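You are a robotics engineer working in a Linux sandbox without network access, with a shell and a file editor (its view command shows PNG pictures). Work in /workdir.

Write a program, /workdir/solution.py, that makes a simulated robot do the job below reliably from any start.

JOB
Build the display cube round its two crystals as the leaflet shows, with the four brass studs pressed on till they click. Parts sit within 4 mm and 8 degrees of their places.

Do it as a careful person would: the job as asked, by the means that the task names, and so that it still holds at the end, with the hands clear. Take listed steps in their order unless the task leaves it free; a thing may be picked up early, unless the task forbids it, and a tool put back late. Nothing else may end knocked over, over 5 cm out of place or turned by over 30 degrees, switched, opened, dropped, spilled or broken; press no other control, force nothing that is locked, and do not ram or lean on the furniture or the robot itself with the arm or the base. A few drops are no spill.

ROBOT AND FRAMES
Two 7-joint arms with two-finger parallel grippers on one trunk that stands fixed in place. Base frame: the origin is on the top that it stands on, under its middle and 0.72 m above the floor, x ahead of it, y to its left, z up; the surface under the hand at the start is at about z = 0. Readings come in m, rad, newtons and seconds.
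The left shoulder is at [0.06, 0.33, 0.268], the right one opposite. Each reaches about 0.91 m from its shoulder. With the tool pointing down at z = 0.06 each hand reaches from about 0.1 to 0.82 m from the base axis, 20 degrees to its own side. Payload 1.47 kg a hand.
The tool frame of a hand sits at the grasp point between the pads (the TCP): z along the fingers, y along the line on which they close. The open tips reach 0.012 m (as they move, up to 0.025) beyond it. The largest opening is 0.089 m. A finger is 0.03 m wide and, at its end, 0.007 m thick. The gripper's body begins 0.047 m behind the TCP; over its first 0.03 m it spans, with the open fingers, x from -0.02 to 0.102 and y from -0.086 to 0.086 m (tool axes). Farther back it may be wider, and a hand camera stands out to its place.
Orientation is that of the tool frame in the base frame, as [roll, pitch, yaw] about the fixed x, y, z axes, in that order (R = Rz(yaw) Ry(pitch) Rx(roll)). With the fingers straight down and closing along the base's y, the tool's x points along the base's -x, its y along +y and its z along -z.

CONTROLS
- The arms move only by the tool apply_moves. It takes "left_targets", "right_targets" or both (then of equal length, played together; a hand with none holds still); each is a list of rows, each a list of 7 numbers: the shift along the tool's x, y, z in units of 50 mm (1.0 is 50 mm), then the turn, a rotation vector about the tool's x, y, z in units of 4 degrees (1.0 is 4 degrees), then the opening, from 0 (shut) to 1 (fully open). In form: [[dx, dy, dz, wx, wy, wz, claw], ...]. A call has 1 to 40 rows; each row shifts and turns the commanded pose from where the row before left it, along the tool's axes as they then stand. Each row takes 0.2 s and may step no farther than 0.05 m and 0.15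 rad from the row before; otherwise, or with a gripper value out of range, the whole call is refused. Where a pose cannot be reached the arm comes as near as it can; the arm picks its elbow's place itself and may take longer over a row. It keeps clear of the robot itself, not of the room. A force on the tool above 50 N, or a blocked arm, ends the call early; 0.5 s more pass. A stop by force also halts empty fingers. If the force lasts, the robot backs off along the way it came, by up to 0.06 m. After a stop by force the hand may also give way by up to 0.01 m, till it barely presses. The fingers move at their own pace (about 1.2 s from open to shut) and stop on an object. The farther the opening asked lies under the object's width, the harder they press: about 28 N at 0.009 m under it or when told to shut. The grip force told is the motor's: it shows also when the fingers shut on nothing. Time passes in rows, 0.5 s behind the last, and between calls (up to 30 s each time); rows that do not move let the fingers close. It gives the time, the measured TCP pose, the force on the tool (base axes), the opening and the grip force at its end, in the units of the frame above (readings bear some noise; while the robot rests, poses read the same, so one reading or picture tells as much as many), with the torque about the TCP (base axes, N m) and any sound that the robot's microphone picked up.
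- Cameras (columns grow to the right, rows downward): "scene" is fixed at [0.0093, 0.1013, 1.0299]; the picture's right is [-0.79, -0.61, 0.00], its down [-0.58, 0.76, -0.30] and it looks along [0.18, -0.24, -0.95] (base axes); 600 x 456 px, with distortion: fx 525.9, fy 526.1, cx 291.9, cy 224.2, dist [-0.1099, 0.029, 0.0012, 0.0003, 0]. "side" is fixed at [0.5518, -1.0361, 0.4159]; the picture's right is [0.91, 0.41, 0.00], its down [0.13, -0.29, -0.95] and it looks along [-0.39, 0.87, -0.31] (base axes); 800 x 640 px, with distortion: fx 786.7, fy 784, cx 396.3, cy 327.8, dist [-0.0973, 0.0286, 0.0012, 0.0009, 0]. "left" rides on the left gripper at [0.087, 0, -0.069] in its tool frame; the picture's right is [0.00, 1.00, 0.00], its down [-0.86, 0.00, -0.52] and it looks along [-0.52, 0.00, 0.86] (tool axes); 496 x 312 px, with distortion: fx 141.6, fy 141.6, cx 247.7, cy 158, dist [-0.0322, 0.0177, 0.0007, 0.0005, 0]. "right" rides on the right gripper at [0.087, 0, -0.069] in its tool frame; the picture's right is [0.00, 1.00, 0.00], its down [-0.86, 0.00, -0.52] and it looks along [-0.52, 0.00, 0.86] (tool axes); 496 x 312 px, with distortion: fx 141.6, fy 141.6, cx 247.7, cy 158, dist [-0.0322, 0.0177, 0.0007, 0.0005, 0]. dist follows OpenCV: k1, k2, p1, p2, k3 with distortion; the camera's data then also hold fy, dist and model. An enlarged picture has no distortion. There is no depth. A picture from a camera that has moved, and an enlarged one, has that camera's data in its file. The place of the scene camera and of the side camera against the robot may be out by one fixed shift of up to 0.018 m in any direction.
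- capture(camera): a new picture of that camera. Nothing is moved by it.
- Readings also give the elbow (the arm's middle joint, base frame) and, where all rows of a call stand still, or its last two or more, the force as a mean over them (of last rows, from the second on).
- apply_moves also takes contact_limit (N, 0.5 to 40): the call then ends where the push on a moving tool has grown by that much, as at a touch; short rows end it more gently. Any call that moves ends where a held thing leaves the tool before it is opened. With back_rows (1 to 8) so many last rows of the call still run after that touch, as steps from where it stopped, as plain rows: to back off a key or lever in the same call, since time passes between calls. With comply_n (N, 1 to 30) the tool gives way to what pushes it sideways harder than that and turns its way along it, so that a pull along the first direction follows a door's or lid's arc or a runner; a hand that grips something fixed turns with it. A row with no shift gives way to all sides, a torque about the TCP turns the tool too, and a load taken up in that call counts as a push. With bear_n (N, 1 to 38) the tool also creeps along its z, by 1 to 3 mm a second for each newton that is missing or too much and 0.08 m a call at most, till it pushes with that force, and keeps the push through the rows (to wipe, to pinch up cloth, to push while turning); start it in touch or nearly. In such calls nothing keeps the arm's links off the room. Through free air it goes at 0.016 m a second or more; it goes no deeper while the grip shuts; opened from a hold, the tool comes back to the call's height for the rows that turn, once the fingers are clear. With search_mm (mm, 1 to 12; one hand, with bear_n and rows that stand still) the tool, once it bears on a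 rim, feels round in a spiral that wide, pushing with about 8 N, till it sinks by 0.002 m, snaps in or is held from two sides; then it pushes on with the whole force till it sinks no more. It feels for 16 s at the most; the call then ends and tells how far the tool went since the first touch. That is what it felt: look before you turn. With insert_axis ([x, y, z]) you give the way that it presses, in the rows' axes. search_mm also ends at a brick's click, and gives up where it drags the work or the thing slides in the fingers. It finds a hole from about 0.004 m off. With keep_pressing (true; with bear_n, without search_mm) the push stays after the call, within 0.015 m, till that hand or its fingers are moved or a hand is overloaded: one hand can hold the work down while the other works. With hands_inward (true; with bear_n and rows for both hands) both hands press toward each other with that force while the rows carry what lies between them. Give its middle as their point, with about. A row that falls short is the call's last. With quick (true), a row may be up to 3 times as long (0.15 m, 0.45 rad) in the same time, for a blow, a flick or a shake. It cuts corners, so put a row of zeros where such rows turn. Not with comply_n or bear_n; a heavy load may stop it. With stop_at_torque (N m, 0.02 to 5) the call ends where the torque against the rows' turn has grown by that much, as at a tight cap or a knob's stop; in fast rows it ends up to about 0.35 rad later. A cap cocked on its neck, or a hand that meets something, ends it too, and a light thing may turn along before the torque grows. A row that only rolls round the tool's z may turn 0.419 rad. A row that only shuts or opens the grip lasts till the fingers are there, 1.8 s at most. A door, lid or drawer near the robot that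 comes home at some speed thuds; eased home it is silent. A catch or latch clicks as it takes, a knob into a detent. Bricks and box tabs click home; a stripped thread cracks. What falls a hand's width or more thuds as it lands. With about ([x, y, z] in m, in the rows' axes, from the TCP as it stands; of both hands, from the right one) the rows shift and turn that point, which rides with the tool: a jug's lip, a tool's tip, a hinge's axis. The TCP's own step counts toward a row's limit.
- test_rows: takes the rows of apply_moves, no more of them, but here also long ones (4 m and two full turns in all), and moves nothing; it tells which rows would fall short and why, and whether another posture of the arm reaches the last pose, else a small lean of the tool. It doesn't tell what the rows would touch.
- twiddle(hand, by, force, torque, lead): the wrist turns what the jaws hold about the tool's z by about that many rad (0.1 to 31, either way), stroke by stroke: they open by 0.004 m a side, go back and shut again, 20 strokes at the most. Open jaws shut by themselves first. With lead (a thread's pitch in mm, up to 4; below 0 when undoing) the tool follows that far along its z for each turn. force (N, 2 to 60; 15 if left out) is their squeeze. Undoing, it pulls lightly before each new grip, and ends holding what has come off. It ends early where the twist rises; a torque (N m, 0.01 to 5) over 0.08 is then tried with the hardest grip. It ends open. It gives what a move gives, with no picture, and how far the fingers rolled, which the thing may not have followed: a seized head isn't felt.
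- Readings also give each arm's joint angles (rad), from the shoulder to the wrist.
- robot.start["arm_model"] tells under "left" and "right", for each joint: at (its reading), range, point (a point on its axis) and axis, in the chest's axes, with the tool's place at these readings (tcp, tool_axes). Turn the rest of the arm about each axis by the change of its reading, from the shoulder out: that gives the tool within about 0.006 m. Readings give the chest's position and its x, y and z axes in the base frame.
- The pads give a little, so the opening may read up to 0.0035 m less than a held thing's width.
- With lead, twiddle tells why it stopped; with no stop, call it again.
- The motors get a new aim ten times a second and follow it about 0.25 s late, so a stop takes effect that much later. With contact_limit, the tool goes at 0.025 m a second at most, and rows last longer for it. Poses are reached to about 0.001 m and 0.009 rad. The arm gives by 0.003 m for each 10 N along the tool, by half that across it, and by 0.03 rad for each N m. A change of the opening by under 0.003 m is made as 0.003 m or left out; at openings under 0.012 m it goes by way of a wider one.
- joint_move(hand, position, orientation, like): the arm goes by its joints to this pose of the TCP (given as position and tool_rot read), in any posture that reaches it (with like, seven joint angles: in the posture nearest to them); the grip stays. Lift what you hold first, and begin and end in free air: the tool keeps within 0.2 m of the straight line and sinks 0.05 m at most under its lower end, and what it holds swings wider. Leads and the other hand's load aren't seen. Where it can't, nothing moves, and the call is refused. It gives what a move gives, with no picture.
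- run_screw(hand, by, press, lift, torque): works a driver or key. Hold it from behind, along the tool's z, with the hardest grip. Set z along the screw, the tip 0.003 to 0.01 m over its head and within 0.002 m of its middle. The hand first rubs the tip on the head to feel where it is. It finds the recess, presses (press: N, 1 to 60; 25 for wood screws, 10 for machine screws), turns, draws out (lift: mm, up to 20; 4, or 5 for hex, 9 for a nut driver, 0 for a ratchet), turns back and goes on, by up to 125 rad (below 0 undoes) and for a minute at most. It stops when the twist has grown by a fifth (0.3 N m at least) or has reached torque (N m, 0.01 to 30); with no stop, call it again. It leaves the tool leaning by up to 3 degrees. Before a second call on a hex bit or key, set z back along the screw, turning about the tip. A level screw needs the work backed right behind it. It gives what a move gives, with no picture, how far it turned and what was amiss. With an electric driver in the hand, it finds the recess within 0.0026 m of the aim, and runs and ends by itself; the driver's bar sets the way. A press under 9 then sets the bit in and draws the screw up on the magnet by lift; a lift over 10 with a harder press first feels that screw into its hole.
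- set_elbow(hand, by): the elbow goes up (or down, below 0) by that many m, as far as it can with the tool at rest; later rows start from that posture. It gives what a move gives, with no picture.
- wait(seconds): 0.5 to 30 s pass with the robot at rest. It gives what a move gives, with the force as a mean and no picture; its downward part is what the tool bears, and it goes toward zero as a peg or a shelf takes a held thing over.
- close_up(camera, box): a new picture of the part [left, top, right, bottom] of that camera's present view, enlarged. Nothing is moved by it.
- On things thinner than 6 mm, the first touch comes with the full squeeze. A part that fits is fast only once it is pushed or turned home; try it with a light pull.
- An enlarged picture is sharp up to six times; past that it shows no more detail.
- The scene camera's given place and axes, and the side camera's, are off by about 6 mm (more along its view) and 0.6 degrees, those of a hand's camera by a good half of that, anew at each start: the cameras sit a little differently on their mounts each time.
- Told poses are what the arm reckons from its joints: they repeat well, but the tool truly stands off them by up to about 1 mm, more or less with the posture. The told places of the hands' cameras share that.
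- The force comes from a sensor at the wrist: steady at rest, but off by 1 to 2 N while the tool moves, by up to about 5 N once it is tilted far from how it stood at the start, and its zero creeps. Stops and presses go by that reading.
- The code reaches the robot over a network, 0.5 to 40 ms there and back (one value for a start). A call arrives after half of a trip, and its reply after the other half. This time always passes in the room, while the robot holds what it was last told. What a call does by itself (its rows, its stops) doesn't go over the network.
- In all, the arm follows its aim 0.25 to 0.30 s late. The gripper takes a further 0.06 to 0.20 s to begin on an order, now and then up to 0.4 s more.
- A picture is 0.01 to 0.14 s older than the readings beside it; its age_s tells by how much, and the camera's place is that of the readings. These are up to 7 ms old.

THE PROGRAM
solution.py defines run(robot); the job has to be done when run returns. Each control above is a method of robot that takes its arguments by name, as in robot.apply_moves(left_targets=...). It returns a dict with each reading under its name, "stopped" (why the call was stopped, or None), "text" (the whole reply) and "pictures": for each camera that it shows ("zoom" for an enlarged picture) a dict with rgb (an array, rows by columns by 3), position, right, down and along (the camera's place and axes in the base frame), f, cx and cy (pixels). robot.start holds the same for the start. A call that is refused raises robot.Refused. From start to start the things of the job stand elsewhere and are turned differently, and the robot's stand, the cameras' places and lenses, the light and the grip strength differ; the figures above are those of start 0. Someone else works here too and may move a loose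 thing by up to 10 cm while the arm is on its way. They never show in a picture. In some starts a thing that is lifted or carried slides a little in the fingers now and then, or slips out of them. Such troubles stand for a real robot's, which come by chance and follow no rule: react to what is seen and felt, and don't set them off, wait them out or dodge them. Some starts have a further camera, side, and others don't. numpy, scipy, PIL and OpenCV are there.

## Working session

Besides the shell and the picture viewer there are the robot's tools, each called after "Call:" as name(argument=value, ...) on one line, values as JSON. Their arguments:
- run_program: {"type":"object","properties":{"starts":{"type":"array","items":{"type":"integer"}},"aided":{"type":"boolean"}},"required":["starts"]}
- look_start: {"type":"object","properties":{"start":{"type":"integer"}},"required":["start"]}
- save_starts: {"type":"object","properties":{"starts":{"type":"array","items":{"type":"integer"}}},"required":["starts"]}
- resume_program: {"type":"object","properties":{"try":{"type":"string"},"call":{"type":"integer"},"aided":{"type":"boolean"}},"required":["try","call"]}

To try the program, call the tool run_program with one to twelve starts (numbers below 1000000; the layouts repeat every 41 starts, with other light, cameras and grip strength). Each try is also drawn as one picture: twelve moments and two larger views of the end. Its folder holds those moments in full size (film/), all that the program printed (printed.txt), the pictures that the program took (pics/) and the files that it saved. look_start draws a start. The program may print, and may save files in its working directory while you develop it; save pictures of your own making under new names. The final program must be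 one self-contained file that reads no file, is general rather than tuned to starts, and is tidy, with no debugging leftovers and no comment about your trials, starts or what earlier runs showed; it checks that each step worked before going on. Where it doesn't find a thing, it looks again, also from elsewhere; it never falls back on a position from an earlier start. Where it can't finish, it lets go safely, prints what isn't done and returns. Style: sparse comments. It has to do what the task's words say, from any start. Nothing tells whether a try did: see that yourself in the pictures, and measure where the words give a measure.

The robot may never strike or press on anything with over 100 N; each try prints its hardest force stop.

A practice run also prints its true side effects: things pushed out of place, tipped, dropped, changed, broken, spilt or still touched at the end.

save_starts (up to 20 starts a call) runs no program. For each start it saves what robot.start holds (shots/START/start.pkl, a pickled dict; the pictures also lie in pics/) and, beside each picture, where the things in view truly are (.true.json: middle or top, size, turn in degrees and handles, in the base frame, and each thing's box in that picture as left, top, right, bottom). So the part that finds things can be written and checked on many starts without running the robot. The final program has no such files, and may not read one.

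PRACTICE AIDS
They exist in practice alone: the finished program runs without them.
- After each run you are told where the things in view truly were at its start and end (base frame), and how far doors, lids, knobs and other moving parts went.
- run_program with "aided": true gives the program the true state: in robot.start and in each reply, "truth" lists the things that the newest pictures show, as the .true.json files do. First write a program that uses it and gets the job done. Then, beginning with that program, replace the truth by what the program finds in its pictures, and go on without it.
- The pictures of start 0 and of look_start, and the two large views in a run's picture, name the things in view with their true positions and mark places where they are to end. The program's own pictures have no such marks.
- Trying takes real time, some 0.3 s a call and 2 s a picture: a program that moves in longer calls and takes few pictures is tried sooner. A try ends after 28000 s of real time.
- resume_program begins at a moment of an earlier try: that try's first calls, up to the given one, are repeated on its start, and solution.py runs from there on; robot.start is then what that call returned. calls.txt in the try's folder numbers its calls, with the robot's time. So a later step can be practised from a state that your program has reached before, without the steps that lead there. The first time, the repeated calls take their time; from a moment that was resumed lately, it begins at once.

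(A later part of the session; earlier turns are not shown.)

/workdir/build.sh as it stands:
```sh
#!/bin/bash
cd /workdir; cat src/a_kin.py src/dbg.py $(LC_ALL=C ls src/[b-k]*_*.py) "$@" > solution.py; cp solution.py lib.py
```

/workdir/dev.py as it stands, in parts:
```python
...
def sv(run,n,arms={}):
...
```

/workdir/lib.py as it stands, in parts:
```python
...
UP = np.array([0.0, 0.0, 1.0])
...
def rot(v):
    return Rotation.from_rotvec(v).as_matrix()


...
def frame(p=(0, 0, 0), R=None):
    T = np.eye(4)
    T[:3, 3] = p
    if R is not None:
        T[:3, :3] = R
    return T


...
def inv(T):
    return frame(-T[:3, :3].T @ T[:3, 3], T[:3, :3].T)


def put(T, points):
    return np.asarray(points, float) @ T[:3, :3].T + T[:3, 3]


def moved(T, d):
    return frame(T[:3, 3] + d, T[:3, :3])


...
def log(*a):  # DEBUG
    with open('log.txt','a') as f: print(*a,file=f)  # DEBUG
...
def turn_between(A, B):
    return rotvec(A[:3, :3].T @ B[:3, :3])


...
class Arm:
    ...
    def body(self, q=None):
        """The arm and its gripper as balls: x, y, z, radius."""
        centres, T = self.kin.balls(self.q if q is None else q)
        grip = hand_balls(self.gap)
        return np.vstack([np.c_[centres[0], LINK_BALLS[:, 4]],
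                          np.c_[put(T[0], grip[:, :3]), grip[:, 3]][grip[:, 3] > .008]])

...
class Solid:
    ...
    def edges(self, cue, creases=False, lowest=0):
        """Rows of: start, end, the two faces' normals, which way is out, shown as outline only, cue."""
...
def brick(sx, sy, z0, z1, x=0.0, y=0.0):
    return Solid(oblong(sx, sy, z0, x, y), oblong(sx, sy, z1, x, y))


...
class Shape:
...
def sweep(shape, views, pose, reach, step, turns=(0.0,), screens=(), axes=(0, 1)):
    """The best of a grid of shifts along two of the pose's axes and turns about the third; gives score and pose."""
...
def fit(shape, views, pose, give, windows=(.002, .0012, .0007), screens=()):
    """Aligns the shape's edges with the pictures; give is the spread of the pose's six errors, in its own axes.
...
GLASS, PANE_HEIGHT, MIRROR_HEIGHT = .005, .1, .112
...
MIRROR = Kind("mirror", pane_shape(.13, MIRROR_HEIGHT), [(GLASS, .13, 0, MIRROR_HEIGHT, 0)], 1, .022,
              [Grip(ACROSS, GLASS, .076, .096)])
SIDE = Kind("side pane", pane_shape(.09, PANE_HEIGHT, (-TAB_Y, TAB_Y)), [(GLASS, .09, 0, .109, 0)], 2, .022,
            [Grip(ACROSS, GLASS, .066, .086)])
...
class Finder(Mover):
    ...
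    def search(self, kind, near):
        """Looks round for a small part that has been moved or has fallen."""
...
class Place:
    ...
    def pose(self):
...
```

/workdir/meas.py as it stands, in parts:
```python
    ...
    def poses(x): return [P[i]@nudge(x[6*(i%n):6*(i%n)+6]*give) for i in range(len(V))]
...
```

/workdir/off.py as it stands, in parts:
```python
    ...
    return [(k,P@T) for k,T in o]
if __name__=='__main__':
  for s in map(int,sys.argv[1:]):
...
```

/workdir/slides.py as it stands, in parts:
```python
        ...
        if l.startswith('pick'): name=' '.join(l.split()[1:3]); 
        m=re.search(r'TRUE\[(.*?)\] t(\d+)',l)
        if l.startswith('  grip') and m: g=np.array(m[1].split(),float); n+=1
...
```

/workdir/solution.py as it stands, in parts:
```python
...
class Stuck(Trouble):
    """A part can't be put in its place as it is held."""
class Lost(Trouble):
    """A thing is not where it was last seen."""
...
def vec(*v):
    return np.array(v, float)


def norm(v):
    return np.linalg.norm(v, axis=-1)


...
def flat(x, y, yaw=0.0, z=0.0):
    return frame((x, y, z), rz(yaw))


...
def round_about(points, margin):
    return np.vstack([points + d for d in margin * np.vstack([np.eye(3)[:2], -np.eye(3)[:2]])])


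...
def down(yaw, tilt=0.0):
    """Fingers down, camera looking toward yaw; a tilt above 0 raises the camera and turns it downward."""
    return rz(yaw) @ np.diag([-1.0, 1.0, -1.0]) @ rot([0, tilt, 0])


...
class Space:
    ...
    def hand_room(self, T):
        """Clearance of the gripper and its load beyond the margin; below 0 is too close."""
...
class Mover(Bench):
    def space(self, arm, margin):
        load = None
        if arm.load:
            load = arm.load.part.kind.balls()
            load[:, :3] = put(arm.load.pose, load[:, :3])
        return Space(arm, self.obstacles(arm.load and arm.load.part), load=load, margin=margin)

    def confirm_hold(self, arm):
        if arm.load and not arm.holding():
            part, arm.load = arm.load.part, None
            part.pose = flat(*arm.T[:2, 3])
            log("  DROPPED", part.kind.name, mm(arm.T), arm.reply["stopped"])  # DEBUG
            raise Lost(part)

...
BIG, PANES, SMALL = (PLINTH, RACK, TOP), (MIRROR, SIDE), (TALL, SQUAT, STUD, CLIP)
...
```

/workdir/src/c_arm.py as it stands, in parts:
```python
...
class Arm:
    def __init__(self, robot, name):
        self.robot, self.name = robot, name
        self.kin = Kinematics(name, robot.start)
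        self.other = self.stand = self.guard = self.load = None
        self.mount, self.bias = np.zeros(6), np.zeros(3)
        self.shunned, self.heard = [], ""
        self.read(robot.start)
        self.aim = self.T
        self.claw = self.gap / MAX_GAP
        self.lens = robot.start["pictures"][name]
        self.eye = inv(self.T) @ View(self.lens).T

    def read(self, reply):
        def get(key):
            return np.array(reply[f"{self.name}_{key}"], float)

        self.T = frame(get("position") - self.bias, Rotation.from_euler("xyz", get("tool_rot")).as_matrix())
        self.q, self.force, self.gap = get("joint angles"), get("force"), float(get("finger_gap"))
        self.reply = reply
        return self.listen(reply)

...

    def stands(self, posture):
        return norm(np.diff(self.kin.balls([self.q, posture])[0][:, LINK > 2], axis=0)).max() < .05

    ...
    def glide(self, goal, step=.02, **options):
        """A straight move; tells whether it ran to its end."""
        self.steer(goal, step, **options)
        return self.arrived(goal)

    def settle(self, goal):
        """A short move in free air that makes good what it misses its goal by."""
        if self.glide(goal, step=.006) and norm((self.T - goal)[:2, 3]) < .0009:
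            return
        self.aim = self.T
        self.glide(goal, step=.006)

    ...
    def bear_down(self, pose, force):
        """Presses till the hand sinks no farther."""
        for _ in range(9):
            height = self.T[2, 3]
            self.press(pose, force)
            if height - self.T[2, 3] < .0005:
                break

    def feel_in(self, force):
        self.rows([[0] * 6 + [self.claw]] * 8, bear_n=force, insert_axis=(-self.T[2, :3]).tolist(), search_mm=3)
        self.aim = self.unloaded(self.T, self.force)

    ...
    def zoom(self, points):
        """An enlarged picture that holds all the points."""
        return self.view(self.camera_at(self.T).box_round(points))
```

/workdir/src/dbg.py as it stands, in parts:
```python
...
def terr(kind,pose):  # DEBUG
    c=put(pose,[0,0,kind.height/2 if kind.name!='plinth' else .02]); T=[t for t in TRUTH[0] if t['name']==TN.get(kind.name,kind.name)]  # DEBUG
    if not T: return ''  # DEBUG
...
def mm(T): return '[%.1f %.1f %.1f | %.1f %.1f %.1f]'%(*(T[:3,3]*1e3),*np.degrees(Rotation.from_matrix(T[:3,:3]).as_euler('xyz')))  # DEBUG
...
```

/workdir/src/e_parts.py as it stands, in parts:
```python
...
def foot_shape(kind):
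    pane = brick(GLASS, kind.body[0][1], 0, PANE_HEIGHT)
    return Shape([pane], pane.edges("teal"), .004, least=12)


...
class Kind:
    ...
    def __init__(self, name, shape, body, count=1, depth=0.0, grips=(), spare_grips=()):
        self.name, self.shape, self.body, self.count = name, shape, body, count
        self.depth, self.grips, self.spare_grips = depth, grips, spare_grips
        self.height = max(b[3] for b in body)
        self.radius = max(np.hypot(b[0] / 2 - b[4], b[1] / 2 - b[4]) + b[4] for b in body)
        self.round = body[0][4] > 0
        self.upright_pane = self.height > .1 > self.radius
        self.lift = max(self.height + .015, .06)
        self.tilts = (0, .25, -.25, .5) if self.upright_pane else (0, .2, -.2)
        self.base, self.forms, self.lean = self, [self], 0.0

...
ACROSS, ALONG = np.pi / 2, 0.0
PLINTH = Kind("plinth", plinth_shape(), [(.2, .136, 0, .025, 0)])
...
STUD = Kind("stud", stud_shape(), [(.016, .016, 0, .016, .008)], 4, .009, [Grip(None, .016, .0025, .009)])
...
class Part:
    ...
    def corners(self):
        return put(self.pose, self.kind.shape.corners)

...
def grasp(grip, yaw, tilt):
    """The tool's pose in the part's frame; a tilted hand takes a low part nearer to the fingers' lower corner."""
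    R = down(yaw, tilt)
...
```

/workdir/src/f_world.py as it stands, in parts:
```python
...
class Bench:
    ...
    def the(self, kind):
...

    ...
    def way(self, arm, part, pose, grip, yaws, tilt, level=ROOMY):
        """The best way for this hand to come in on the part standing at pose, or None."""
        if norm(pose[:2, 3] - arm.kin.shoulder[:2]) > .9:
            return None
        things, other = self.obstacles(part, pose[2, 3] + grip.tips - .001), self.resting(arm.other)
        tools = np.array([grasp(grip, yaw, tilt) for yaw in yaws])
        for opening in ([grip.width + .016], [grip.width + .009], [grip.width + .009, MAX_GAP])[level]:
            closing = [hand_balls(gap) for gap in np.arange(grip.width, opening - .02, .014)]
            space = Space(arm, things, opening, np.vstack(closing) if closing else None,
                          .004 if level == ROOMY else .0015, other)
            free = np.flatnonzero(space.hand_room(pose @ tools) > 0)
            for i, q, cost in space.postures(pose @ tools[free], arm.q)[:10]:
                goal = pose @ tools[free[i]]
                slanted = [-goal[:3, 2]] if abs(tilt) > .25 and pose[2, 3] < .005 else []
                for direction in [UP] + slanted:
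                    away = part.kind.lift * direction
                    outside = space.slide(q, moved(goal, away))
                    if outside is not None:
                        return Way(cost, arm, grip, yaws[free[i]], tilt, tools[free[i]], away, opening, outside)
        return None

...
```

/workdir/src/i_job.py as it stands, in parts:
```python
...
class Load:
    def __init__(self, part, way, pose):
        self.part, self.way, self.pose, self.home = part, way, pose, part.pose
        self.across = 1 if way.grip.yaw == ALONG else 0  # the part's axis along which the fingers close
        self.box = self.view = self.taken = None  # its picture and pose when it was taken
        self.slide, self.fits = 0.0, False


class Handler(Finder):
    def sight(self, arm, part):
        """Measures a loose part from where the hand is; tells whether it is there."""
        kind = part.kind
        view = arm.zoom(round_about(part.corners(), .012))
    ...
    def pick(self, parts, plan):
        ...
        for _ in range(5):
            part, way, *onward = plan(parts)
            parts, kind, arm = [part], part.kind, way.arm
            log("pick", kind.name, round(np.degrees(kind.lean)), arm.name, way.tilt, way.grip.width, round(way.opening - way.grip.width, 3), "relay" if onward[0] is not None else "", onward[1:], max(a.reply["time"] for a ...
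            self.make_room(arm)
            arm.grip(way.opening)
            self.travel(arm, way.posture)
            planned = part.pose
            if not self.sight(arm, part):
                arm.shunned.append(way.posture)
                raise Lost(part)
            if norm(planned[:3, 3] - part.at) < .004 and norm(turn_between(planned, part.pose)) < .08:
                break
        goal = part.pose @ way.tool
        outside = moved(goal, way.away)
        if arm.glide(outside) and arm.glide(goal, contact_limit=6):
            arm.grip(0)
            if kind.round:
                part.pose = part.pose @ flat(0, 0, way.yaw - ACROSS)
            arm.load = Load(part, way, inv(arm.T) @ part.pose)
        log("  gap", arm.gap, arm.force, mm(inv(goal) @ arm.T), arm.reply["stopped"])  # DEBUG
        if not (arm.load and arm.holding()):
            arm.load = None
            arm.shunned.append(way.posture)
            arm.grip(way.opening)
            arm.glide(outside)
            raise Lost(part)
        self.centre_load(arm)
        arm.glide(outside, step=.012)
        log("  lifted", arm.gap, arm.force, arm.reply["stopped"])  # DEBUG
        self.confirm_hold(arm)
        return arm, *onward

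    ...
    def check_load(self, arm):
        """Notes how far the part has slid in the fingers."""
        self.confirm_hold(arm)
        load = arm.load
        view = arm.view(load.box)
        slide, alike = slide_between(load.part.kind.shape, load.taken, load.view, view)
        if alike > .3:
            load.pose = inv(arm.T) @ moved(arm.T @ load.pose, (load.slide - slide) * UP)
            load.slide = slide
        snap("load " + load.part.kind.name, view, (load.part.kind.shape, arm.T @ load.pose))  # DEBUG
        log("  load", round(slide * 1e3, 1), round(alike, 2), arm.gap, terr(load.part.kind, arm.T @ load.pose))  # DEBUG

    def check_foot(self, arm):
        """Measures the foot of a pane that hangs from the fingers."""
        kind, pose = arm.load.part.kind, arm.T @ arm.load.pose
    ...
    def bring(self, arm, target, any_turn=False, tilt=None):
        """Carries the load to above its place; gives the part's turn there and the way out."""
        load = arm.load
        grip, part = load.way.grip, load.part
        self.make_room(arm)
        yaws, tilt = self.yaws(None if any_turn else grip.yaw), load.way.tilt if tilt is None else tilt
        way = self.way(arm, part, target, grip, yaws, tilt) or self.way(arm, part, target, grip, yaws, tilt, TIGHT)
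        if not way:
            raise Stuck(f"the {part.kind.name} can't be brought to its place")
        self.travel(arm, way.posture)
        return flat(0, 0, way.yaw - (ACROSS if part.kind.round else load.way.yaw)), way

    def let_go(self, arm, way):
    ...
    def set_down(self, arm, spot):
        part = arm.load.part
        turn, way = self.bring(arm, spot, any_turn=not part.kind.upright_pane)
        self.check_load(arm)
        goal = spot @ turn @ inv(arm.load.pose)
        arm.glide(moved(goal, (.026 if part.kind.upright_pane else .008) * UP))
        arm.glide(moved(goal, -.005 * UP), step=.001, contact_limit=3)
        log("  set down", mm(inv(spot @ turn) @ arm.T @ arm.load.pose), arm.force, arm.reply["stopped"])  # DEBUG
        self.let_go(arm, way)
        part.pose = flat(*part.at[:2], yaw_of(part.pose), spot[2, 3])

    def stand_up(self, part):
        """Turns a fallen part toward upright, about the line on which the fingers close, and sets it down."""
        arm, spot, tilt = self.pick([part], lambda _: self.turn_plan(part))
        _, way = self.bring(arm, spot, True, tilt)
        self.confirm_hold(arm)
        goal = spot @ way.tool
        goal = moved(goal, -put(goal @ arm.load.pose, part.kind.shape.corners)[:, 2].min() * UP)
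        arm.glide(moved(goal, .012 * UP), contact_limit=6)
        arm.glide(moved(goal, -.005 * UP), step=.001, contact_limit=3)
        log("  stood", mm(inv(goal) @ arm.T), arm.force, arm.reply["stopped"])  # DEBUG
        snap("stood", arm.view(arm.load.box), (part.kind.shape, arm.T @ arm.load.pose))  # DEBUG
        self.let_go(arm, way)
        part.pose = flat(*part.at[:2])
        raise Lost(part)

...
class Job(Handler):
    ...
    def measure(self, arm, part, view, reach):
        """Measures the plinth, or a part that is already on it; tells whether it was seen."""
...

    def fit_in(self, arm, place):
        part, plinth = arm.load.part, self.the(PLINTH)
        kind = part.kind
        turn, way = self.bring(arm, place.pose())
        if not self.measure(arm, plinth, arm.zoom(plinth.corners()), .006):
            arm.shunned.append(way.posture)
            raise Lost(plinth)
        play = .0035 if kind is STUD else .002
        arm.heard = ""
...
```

View /tmp/m.png

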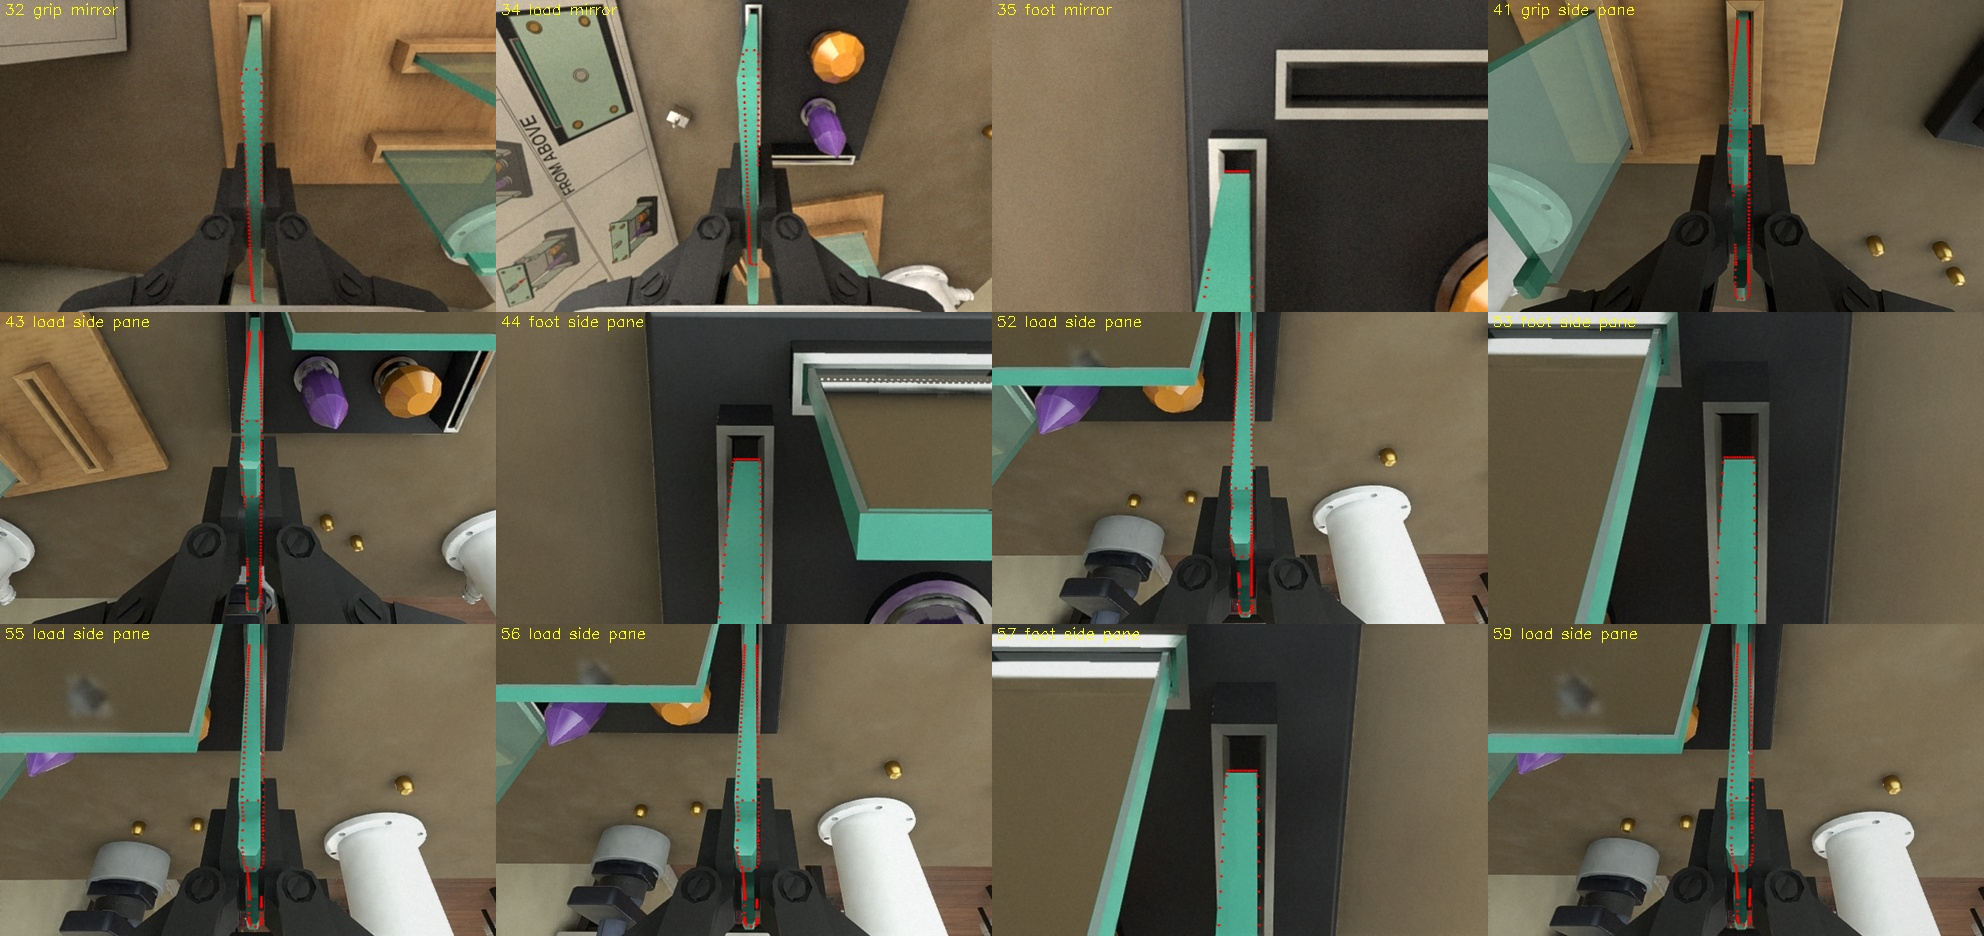

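```bash
cd /workdir; cat > hp.py <<'E'
import re,sys,time,os
from dev import *
import lib
from lib import *
def items(run):
    """(snapshot number, kind, step, true centre, true tilt)"""
    snaps=sorted(glob.glob(f'/workdir/runs/{run}/s*_*.jpg')); out=[]
    for step in('grip','load'):
        L=[l for l in open(f'/workdir/runs/{run}/log.txt') if l.startswith('  '+step+' ')]
        S=[s for s in snaps if f'_{step}_' in s]
        for l,s in zip(L,S):
            kind=MIRROR if 'mirror' in s else SIDE if 'side' in s else None
            m=re.search(r'TRUE\[(.*?)\] t(\d+)',l)
            if kind and m: out.append((int(os.path.basename(s)[1:4]),kind,step,np.array(m[1].split(),float)/1e3,int(m[2])))
    return sorted(out,key=lambda o:o[0])
def held_shape(kind):
    h=MIRROR_HEIGHT if kind is MIRROR else PANE_HEIGHT
    solids=[brick(GLASS,kind.body[0][1],0,h)]+(kind.shape.solids if kind is SIDE else [])
    return Shape(solids,[e for s in solids for e in s.edges('teal')],.003,least=8)
HS={k:held_shape(k) for k in(MIRROR,SIDE)}
def held(kind,view,pose):
    g=frame(kind.grips[0].hold*UP); best=[]
    for turn in np.radians(np.arange(-8,8.1,1)):
        P=pose@g@frame(R=rot([turn,0,0]))@inv(g)
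        s,T=sweep(HS[kind],[view],moved(P,-.018*UP),(.002,.02),.001,axes=(1,2))
        best.append((s-.3*abs(turn),T))
    s,T=max(best,key=lambda b:b[0])
    F,q=fit(HS[kind],[view],T,(.0003,.002,.003,.02,.003,.003),(.001,.0007))
    return T,s,F,q
if __name__=='__main__':
  tiles=[]
  for run in sys.argv[1:]:
    last=None
    for n,kind,step,e,t in items(run):
        v=sv(run,n); P=v.poses[0]; true=put(P,kind.height/2*UP+e)
        if step=='grip': inhand=inv(v.tool)@P; c0=put(inv(v.tool),true); k=0
        k+=1
        if k>3 and k%4: continue
        P0=v.tool@inhand; T,s,F,q=held(kind,v,P0)
        d=(true-put(v.tool,c0))@P0[:3,:3]*1e3; est=lambda T:((put(T,kind.height/2*UP)-put(P0,kind.height/2*UP))@P0[:3,:3]*1e3)[1:].round(1)
        rx=lambda T:round(np.degrees(turn_between(P0,T)[0]),1)
        print(run[-7:],n,kind.name[:4],step,'tilt %.2f'%np.arccos(-v.tool[2,2]),'true',d[1:].round(1),t,'| sweep',est(T),rx(T),round(s,2),'| fit',est(F),rx(F),round(q,2))
E
python hp.py 025_start7 023_start6 2>&1 | sed 's/np.float64//g; s/  */ /g'
```

```text
_start7 35 mirr grip tilt 0.00 true [-0. -0.] 0 | sweep [-0.4 0. ] -1.0 0.59 | fit [-0.4 -0. ] -0.7 0.56
_start7 37 mirr load tilt 0.01 true [ -0.2 -33.2] 1 | sweep [ 2. -31.] 0.0 0.66 | fit [ 2.2 -30.9] 0.2 0.86
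_start7 40 mirr load tilt 0.00 true [ -0.7 -33.6] 0 | sweep [ 1.9 -31. ] 0.0 0.63 | fit [ 2.2 -31.2] 0.1 0.85
_start7 41 mirr load tilt 0.00 true [ 0.5 -33.1] 1 | sweep [ 2.9 -31. ] 1.0 0.65 | fit [ 2.7 -31.1] 1.3 0.87
_start7 49 mirr load tilt 0.00 true [ 4.6 -32.1] 5 | sweep [ 4. -34.9] 2.0 0.64 | fit [ 3.6 -34.5] 2.1 0.73
_start7 57 mirr load tilt 0.01 true [ 6.5 -32. ] 7 | sweep [ 7.5 -30.5] 6.0 0.65 | fit [ 7.3 -30. ] 6.3 0.72
_start7 69 mirr load tilt 0.01 true [ 6.8 -32.2] 7 | sweep [ 7.6 -30.5] 6.0 0.64 | fit [ 8.3 -31.1] 5.8 0.72
_start7 79 mirr grip tilt 0.00 true [0. 0.] 0 | sweep [-2.4 0. ] -1.0 0.6 | fit [-2.8 -0.3] -0.8 0.77
_start7 81 mirr load tilt 0.00 true [ 0. -0.2] 0 | sweep [0.3 2. ] 1.0 0.66 | fit [0.2 2. ] 1.0 0.9
_start7 88 side grip tilt 0.50 true [-0. 0.] 0 | sweep [-2.2 2. ] -1.0 0.54 | fit [-2. 1.4] -0.7 0.6
_start7 90 side load tilt 0.50 true [ 0.6 -0.1] 0 | sweep [-1. 1.] 0.0 0.53 | fit [-1.5 1.8] -0.3 0.54
_start7 97 side grip tilt 0.50 true [-0. -0.] 0 | sweep [-2.2 2. ] -1.0 0.44 | fit [-2. 1.1] -0.9 0.38
_start7 99 side load tilt 0.50 true [-2.1 -4.7] 2 | sweep [ -4.2 -16.8] -4.0 0.46 | fit [ -4. -17.] -4.2 0.45
_start7 102 side load tilt 0.50 true [-2.4 -4.8] 2 | sweep [ -1.6 -20. ] -1.0 0.43 | fit [ -1.7 -20.6] -1.1 0.38
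_start7 103 side load tilt 0.50 true [-1.2 -5.3] 2 | sweep [ -4.2 -16.8] -4.0 0.45 | fit [ -3.8 -17.2] -4.3 0.45
_start7 111 side load tilt 0.50 true [-2.1 -5.2] 2 | sweep [ -2.5 -19.9] -6.0 0.44 | fit [ -2.7 -20.4] -6.4 0.45
_start7 119 side load tilt 0.50 true [-2.5 -5.4] 2 | sweep [-0.7 -4. ] -2.0 0.52 | fit [-0.7 -4.1] -2.2 0.49
_start7 127 side load tilt 0.50 true [-2. -5.1] 2 | sweep [ -2.7 -20.9] -6.0 0.43 | fit [ -2.9 -20.7] -6.5 0.55
_start6 32 mirr grip tilt 0.00 true [ 0. -0.] 0 | sweep [-1.2 -1. ] -3.0 0.68 | fit [-1.6 -0. ] -2.9 0.84
_start6 34 mirr load tilt 0.00 true [-0.2 -0.2] 0 | sweep [-3.1 2.1] -3.0 0.69 | fit [-3.2 1.9] -2.9 0.81
_start6 41 side grip tilt 0.01 true [ 0. -0.] 0 | sweep [ 0.3 -0. ] -3.0 0.57 | fit [1.4 0.6] -3.2 0.53
_start6 43 side load tilt 0.00 true [0.1 0. ] 0 | sweep [2. 2.] 0.0 0.54 | fit [2.2 1.9] -0.0 0.55
_start6 50 side grip tilt 0.25 true [-0. 0.] 0 | sweep [2. 2.] 0.0 0.61 | fit [2.1 1.9] 0.1 0.72
_start6 52 side load tilt 0.25 true [0.1 0.2] 0 | sweep [1.7 2. ] -1.0 0.6 | fit [1.4 1.6] -0.9 0.56
_start6 55 side load tilt 0.25 true [ 0.2 -0.4] 0 | sweep [0.9 1. ] 0.0 0.55 | fit [1.1 1.2] 0.2 0.57
_start6 56 side load tilt 0.26 true [ 0.2 -0.6] 0 | sweep [2. 2.] 0.0 0.57 | fit [2.6 2. ] -0.0 0.57
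_start6 64 side load tilt 0.26 true [0.1 0.2] 0 | sweep [2.5 0.1] 2.0 0.57 | fit [2.3 0.1] 2.0 0.59
```

```bash
cd /workdir; python - <<'E'
def sub(p,a,b):
    s=open(p).read(); assert s.count(a)==1,(p,a,s.count(a)); open(p,'w').write(s.replace(a,b))
sub('src/c_arm.py','self.shunned, self.heard = [], ""','self.shunned, self.barred, self.heard = [], [], ""  # postures and grips that have failed')
sub('src/c_arm.py','''        self.reply = reply
''','''        self.torque, self.reply = get("ft_torque"), reply
''')
sub('src/f_world.py','''        tools = np.array([grasp(grip, yaw, tilt) for yaw in yaws])
''','''        tools = np.array([grasp(grip, yaw, tilt) for yaw in yaws])
        allowed = [all(norm((T - B)[:3, 3]) > .012 or norm(turn_between(T, B)) > .22 for B in arm.barred)
                   for T in pose @ tools]
''')
sub('src/f_world.py','np.flatnonzero(space.hand_room(pose @ tools) > 0)','np.flatnonzero((space.hand_room(pose @ tools) > 0) & allowed)')
sub('src/f_world.py','''                    if outside is not None:
''','''                    if outside is not None and all(np.abs(outside - bad).max() > .3 for bad in arm.shunned):
''')
sub('src/e_parts.py','''    pane = brick(GLASS, kind.body[0][1], 0, PANE_HEIGHT)
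''','''    pane = brick(GLASS, kind.body[0][1], 0, MIRROR_HEIGHT if kind is MIRROR else PANE_HEIGHT)
''')
sub('src/e_parts.py','self.lift = max(self.height + .015, .06)','self.lift = max(self.height + (.035 if self.upright_pane else .015), .06)')
p='src/i_job.py'
sub(p,'''            if not self.sight(arm, part):
                arm.shunned.append(way.posture)
                raise Lost(part)
''','''            if not self.sight(arm, part):
                arm.barred.append(planned @ way.tool)
                raise Lost(part)
''')
sub(p,'''            arm.load = None
            arm.shunned.append(way.posture)
''','''            arm.load = None
            arm.barred.append(goal)
''')
sub(p,'''        self.box = self.view = self.taken = None  # its picture and pose when it was taken
        self.slide, self.fits = 0.0, False
''','''        self.box = self.view = self.taken = None  # a picture of it in the hand, and its pose then
        self.slide, self.fits = 0.0, False
''')
sub(p,'''        """Notes how far the part has slid in the fingers."""
''','''        """Notes how far the part has slid in the fingers; of a pane it only tells whether it is as it was."""
''')
sub(p,'''        if alike > .3:
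''','''        if alike > .3 and not load.part.kind.upright_pane:
''')
sub(p,'''arm.gap, terr(load.part.kind, arm.T @ load.pose))  # DEBUG

    def check_foot''','''arm.gap, terr(load.part.kind, arm.T @ load.pose))  # DEBUG
        return alike > .45 and abs(slide) < .0012

    def check_foot''')
sub(p,'''        arm.glide(moved(goal, (.026 if part.kind.upright_pane else .008) * UP))
''','''        arm.glide(moved(goal, (.026 if part.kind.upright_pane else .008) * UP), contact_limit=6)
''')
s=open(p).read()
a=s.index("    def fit_in("); b=s.index("        self.let_go(arm, way)\n        part.pose = moved(part.pose, (place")
s=s[:a]+'''    def measure_bases(self, arm, place):
        view = arm.zoom(round_about(np.vstack([base.part.corners() for base in place.bases]), .005))
        for base in place.bases:
            self.measure(arm, base.part, view, .003)

    def height_left(self, arm, place):
        self.confirm_hold(arm)
        log("  at", mm(inv(place.pose() @ arm.load.turn) @ arm.T @ arm.load.pose), arm.force, arm.gap)  # DEBUG
        return (arm.T @ arm.load.pose)[2, 3] - place.pose()[2, 3]

    def feel_foot(self, arm, place):
        """Touches both ends of the channel with a pane's foot, which tells how the pane hangs in the fingers."""
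        load, depth, aside, touches = arm.load, place.kind.depth, .012, []
        arm.glide(moved(arm.aim, max(depth + .045 - self.height_left(arm, place), 0) * UP))
        height = depth + .045
        for along in (-aside, aside):
            arm.glide(load.tool_at(place, height, (0, along)), contact_limit=6)
            arm.glide(load.tool_at(place, depth - .008, (0, along)), step=.0015, contact_limit=3)
            touches.append(self.height_left(arm, place))
            height = touches[0] + .013
            arm.glide(load.tool_at(place, touches[-1] + .013, (0, along)))
        turn = (touches[0] - touches[1]) / (place.kind.body[0][1] - 2 * aside + .004)
        seat, grip = place.pose() @ load.turn, frame(load.way.grip.hold * UP)
        swing = frame(R=rot([turn * (abs(turn) > .012) * np.sign(load.turn[0, 0]), 0, 0]))
        load.pose = load.pose @ grip @ swing @ inv(grip) @ frame((depth - np.mean(touches)) * UP)
        load.view, load.taken = arm.view(load.box), arm.T @ load.pose
        log("  felt", np.round(touches, 4), round(np.degrees(turn), 1), terr(place.kind, load.taken))  # DEBUG

    def lower_pane(self, arm, place):
        """Lowers a pane into its channel, moving away from an end that it comes down on."""
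        load, depth, along = arm.load, place.kind.depth, 0.0
        for n, across in enumerate(.001 * vec(0, 0, 0, 0, 0, 1, -1, 0, 1, -1)):
            if not self.check_load(arm) or n in (2, 7) or FORCE_FEEL and n == 0:
                self.feel_foot(arm, place)
                along = 0.0
            arm.glide(load.tool_at(place, depth + .018, (across, along)), contact_limit=6)
            self.check_foot(arm)
            self.measure_bases(arm, place)
            arm.settle(load.tool_at(place, depth + .016, (across, along)))
            hanging = arm.torque
            arm.glide(load.tool_at(place, -.003, (across, along)), step=.001, contact_limit=3)
            arm.bear_down(load.tool_at(place, 0, (across, along)), 2.5)
            if self.height_left(arm, place) < depth - .009:
                return True
            along -= .0012 * np.sign((arm.torque - hanging) @ place.pose()[:3, 0])
            log("  MISSED", (arm.torque - hanging) @ place.pose()[:3, :3], along)  # DEBUG
            arm.glide(moved(arm.aim, .03 * UP), step=.005)
        return False

    def lower_part(self, arm, place):
        """Lowers a part into its ring or onto its tab or pins, trying round about if it doesn't go down."""
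        load, kind = arm.load, place.kind
        play = .0035 if kind is STUD else .002

        def short():
            if self.height_left(arm, place) > play:
                self.check_load(arm)
            return self.height_left(arm, place)

        for aside in .0013 * vec([0, 0], [0, 0], [0, 1], [0, -1], [1, 0], [-1, 0], [0, 2], [0, -2], [2, 0], [-2, 0]):
            self.check_load(arm)
            arm.glide(load.tool_at(place, kind.depth + .018, aside), contact_limit=6)
            self.check_load(arm)
            self.measure_bases(arm, place)
            arm.settle(load.tool_at(place, kind.depth + .016, aside))
            arm.glide(load.tool_at(place, -.003, aside), step=.001, contact_limit=3)
            if short() < kind.depth - .002 or kind in SMALL:
                for force in (4, 7):
                    arm.bear_down(load.tool_at(place, 0, aside), force)
                if short() > play + .001 and kind in SMALL:
                    arm.feel_in(10)
                if short() < play:
                    return True
            log("  MISSED")  # DEBUG
            arm.glide(moved(arm.aim, .015 * UP), step=.005)
        return False

    def fit_in(self, arm, place):
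        part, plinth = arm.load.part, self.the(PLINTH)
        kind = part.kind
        way = self.bring(arm, place.pose())
        if not self.measure(arm, plinth, arm.zoom(plinth.corners()), .006):
            arm.shunned.append(way.posture)
            raise Lost(plinth)
        arm.heard = ""
        if not (self.lower_pane if kind.upright_pane else self.lower_part)(arm, place):
            arm.glide(arm.load.tool_at(place, kind.lift), step=.012)
            raise Stuck(f"the {kind.name} doesn't go in")
'''+s[b:]
open(p,'w').write(s)
sub(p,'''        self.slide, self.fits = 0.0, False
''','''        self.slide, self.fits = 0.0, False
        self.turn = np.eye(4)  # how it is to stand in its place

    def tool_at(self, place, height, aside=(0, 0)):
        """The tool's pose with the part so far above its place, and beside it."""
        return moved(place.pose() @ flat(*aside) @ self.turn @ inv(self.pose), height * UP)
''')
sub(p,'''"""Carries the load to above its place; gives the part's turn there and the way out."""''','''"""Carries the load to above its place; gives the way in and out there."""''')
sub(p,'''        return flat(0, 0, way.yaw - (ACROSS if part.kind.round else load.way.yaw)), way
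''','''        load.turn = flat(0, 0, way.yaw - (ACROSS if part.kind.round else load.way.yaw))
        return way
''')
sub(p,'turn, way = self.bring(arm, spot, any_turn=not part.kind.upright_pane)','way = self.bring(arm, spot, any_turn=not part.kind.upright_pane)')
sub(p,'goal = spot @ turn @ inv(arm.load.pose)','goal = spot @ arm.load.turn @ inv(arm.load.pose)')
sub(p,'mm(inv(spot @ turn) @ arm.T @ arm.load.pose)','mm(inv(spot @ arm.load.turn) @ arm.T @ arm.load.pose)')
sub(p,'_, way = self.bring(arm, spot, True, tilt)','way = self.bring(arm, spot, True, tilt)')
sub(p,'        seat, grip = place.pose() @ load.turn, frame(load.way.grip.hold * UP)\n','        grip = frame(load.way.grip.hold * UP)\n')
open('src/dbg.py','a').write('FORCE_FEEL=True  # DEBUG\n')
E
./build.sh; python -m pyflakes solution.py 2>/dev/null | head; (python off.py 0 1 2 3 4 5 6 7 8 9 10 11 12 13 14 15 16 17 18 19 > /tmp/o1.txt 2>&1 &) ; python off.py $(seq 20 39) > /tmp/o2.txt 2>&1; sleep 20; cat /tmp/o1.txt /tmp/o2.txt
```

```text
0 [8, 8] t*R-0.65 sL mL sR sR-0.25 cR-0.2 c*L-0.35 c*L0.35 c*pL-0.5 tR sL-0.2 sR-0.2 s*R0.95 s*R0.8 19s
1 [8, 8] tL s*R-0.35 mL-0.25 sL0.5 sL0.5 cL-0.2 cR cL c*L-0.35 tL sL-0.2 sL s*L-0.35 st:FAIL[0.072 0.018] 14s
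2 [8, 8] tL sL mL sR sR cL cL-0.2 cL cR-0.2 tR sL-0.2 sL0.2 s*L0.35 s*L-0.35 9s
3 [8, 8] tR sL-0.2 mL sL0.5 sL-0.25 cR0.2 cL cL cR tL sL-0.2 sL s*R-0.5 s*!R-0.5 11s
4 [7, 4] tR0.2 s*L mL sL0.5 sL-0.25 c!L0.8 cL-0.2 cR cR-0.2 tL-0.2 sL-0.2 sL-0.2 sL-0.2 s*R-0.35 37s
5 [8, 8] tR0.2 sR mL sL0.5 sL-0.25 cL-0.2 c*pL-0.2 c*L-0.2 c*L-0.35 tL sR sL sL-0.2 s*L-0.5 13s
6 [8, 8] tL-0.2 sL mL sR sR cR-0.2 cR c*R c*R-0.5 tR sL-0.2 sL0.2 s*L-0.5 s*L-0.35 13s
7 [8, 8] tR sL mL sL-0.25 s!L-0.65 cR cL cL cL tL sL s*L-0.35 s*R-0.35 s*L-0.5 11s
8 [8, 8] tL sR mL sL sL-0.25 cL-0.2 cL-0.2 cL-0.2 c*L-0.2 tR sL0.2 sR-0.2 s*L-0.35 s*R-0.65 10s
9 [8, 8] tL sL mL sR-0.25 sR cL-0.2 cL-0.2 cL c*L-0.5 tL sL-0.2 sL sL s*R-0.65 8s
10 [8, 8] tL sL mL sR sR cL cR c*pL c*R0.8 tL sL sR s*L-0.35 s*!L-0.65 13s
11 [8, 8] tR sL-0.2 mL sL-0.25 sL cR cR cR c*R-0.35 tL sR0.2 sR sL-0.2 s*R0.65 10s
12 [8, 8] t*L0.35 sL mL sR-0.25 sL0.5 cL cR c*L0.2 c*L-0.5 tL sR-0.2 sR sR s!L 11s
13 [8, 8] tR sR mL sL sL cR0.2 cL cR cL tL sR sL-0.2 sL-0.2 sL-0.2 4s
14 [8, 8] tR sL mL sR sL0.5 cL0.2 cL cL-0.2 c*L-0.35 tR sL-0.2 sL sL s*R-0.35 8s
15 [7, 3] tL-0.2 sL0.2 mL sL-0.25 sL-0.25 cL-0.2 c*pL-0.65 c*L0.8 c*L0.65 tL-0.2 sL-0.2 sL-0.2 s*R-0.2 s*R-0.5 13s
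16 [8, 8] tR sR-0.2 mL sL-0.25 sL-0.25 cR cL cL cL tL sR-0.2 sR-0.2 sL s*L-0.35 6s
17 [8, 8] tL sL mL sR sR-0.25 cL cL cL c*L-0.35 tR sR sL sL sWR0.95 8s
18 [8, 3] t*L-0.5 sL0.2 mL sL sL-0.25 cL cL c*R-0.2 c*R-0.2 tL sL sL-0.2 s*L-0.65 s*L0.65 10s
19 [8, 8] tL sL mL sR-0.25 s!R-0.35 cL-0.2 cL c*L-0.35 c*L tR sL sL0.2 sL sR 9s
20 [8, 8] tL sL mR sR sL0.5 cR c*L-0.35 c*L-0.35 c*R-0.65 tL sL sR s*L-0.5 s*R0.65 17s
21 [8, 7] tL sL mL sL sR cL-0.2 cL cR-0.2 c*R-0.65 tR-0.2 sL-0.2 sR s*L-0.65 s*!R0.95 13s
22 [8, 8] tL sL mL sR sR0.25 cL cL cL-0.2 c*L-0.5 tR sL-0.2 sL sL sL 7s
23 [8, 8] t*R-0.35 sL mL sL0.5 sL-0.25 cR cL c*pR-0.2 c*L-0.35 tL sL-0.2 sL sL-0.2 s*R-0.35 13s
24 [6, 6] tR sR0.2 m!L-0.65 sL0.5 sL0.5 cR cR cR-0.2 c*!R-0.2 tR-0.2 sL-0.2 sR sL-0.2 s*!R0.95 30s
25 [8, 8] tL s*R-0.35 mL sR sL0.5 cL c*L0.95 c*R-0.65 c*L0.8 tL sL-0.2 sL sL s*L-0.35 16s
26 [6, 7] tR sR mL sL-0.25 sL-0.25 cL-0.2 cL cR-0.2 c*R0.5 tR sL-0.2 sL s*L-0.35 s*R-0.5 12s
27 [8, 7] tL sL mL sR sR-0.25 cL c*R-0.65 c*R-0.65 c*R-0.5 tR-0.2 sL-0.2 sL s*R-0.65 s*R-0.65 18s
28 [8, 8] tR sL mL s!L-0.65 sL-0.25 cR-0.2 cR cL c*L0.35 tR sR sR sL s*L-0.35 11s
29 [8, 8] tL sL mL sR-0.25 sL0.5 cR cL cL0.2 c*L-0.35 tR sL sL sL s*R-0.65 9s
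30 [8, 8] t*R-0.35 sL mL sL-0.25 sL-0.25 cL-0.2 c*L-0.2 c*R-0.35 c*L-0.35 t*pR sL sL-0.2 sL sL 14s
31 [7, 8] tR s*L-0.35 mL sL0.5 sL-0.25 cR-0.2 cL c*L-0.35 c*L-0.5 tR sR sL sL-0.2 sL 10s
32 [7, 6] t*R-0.35 sR0.2 mL sL-0.25 sL-0.25 cL-0.2 c*pL1.1 cR cR tL sL-0.2 sL sR sR 11s
33 [8, 8] tL-0.2 sR mL sR-0.25 sL0.5 cL cL cR0.2 c*L-0.35 tL sL sL sL-0.2 s*L-0.5 9s
34 [8, 8] tL sL mL sR sR c*pR c*R-0.2 c*L0.65 c*L-0.35 tL sL sL sL-0.2 s*L-0.35 15s
35 [8, 8] tL sL mL sR sR cL-0.2 c*R-0.2 c*R-0.65 c*WR0.95 tL sL sL sL-0.2 sL-0.2 14s
36 [6, 8] tR sR mL sL0.5 sL-0.25 cR-0.2 cL-0.2 cL-0.2 cR tR sR sL sR s*!L0.95 7s
37 [8, 8] tL sL mL sR-0.25 sR cR cL0.2 c*L-0.35 c*L-0.35 tR sL-0.2 sL sL0.2 s*L-0.35 12s
38 [8, 8] tR sL mL sL-0.25 sL-0.25 cL-0.2 cL0.2 c*R-0.35 c*pL-0.2 tL sR sL-0.2 sL sL 7s
39 [8, 8] tR sR mL0.5 sL-0.25 sL-0.25 cR c!R-0.2 cL c*pR tR sL sR sL sL-0.2 20s
```

```bash
cd /workdir; python - <<'E'
def sub(p,a,b):
    s=open(p).read(); assert s.count(a)==1,(p,a,s.count(a)); open(p,'w').write(s.replace(a,b))
p='src/i_job.py'
sub(p,'''            hanging = arm.torque
''','''            hanging = arm.twist_about(place.pose()[:3, 3] + depth * UP)
''')
sub(p,'''            along -= .0012 * np.sign((arm.torque - hanging) @ place.pose()[:3, 0])
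            log("  MISSED", (arm.torque - hanging) @ place.pose()[:3, :3], along)  # DEBUG
''','''            twist = arm.twist_about(place.pose()[:3, 3] + depth * UP) - hanging
            along -= .0012 * np.sign(twist @ place.pose()[:3, 0])
            log("  MISSED", twist @ place.pose()[:3, :3], along)  # DEBUG
''')
sub(p,'''            if not self.check_load(arm) or n in (2, 7) or FORCE_FEEL and n == 0:
                self.feel_foot(arm, place)
                along = 0.0
''','''            if not self.check_load(arm) or n in (4, 7) or FORCE_FEEL and n == 0:
                self.feel_foot(arm, place)
                along = 0.0
                along = .0025 * (-1) ** int(arm.reply["time"]) * FORCE_FEEL * (n == 0)  # DEBUG
''')
sub('src/c_arm.py','''    def stands(self''','''    def twist_about(self, point):
        return self.torque + np.cross(self.T[:3, 3] - point, self.force)

    def stands(self''')
E
./build.sh
```

```text
(no output)
```

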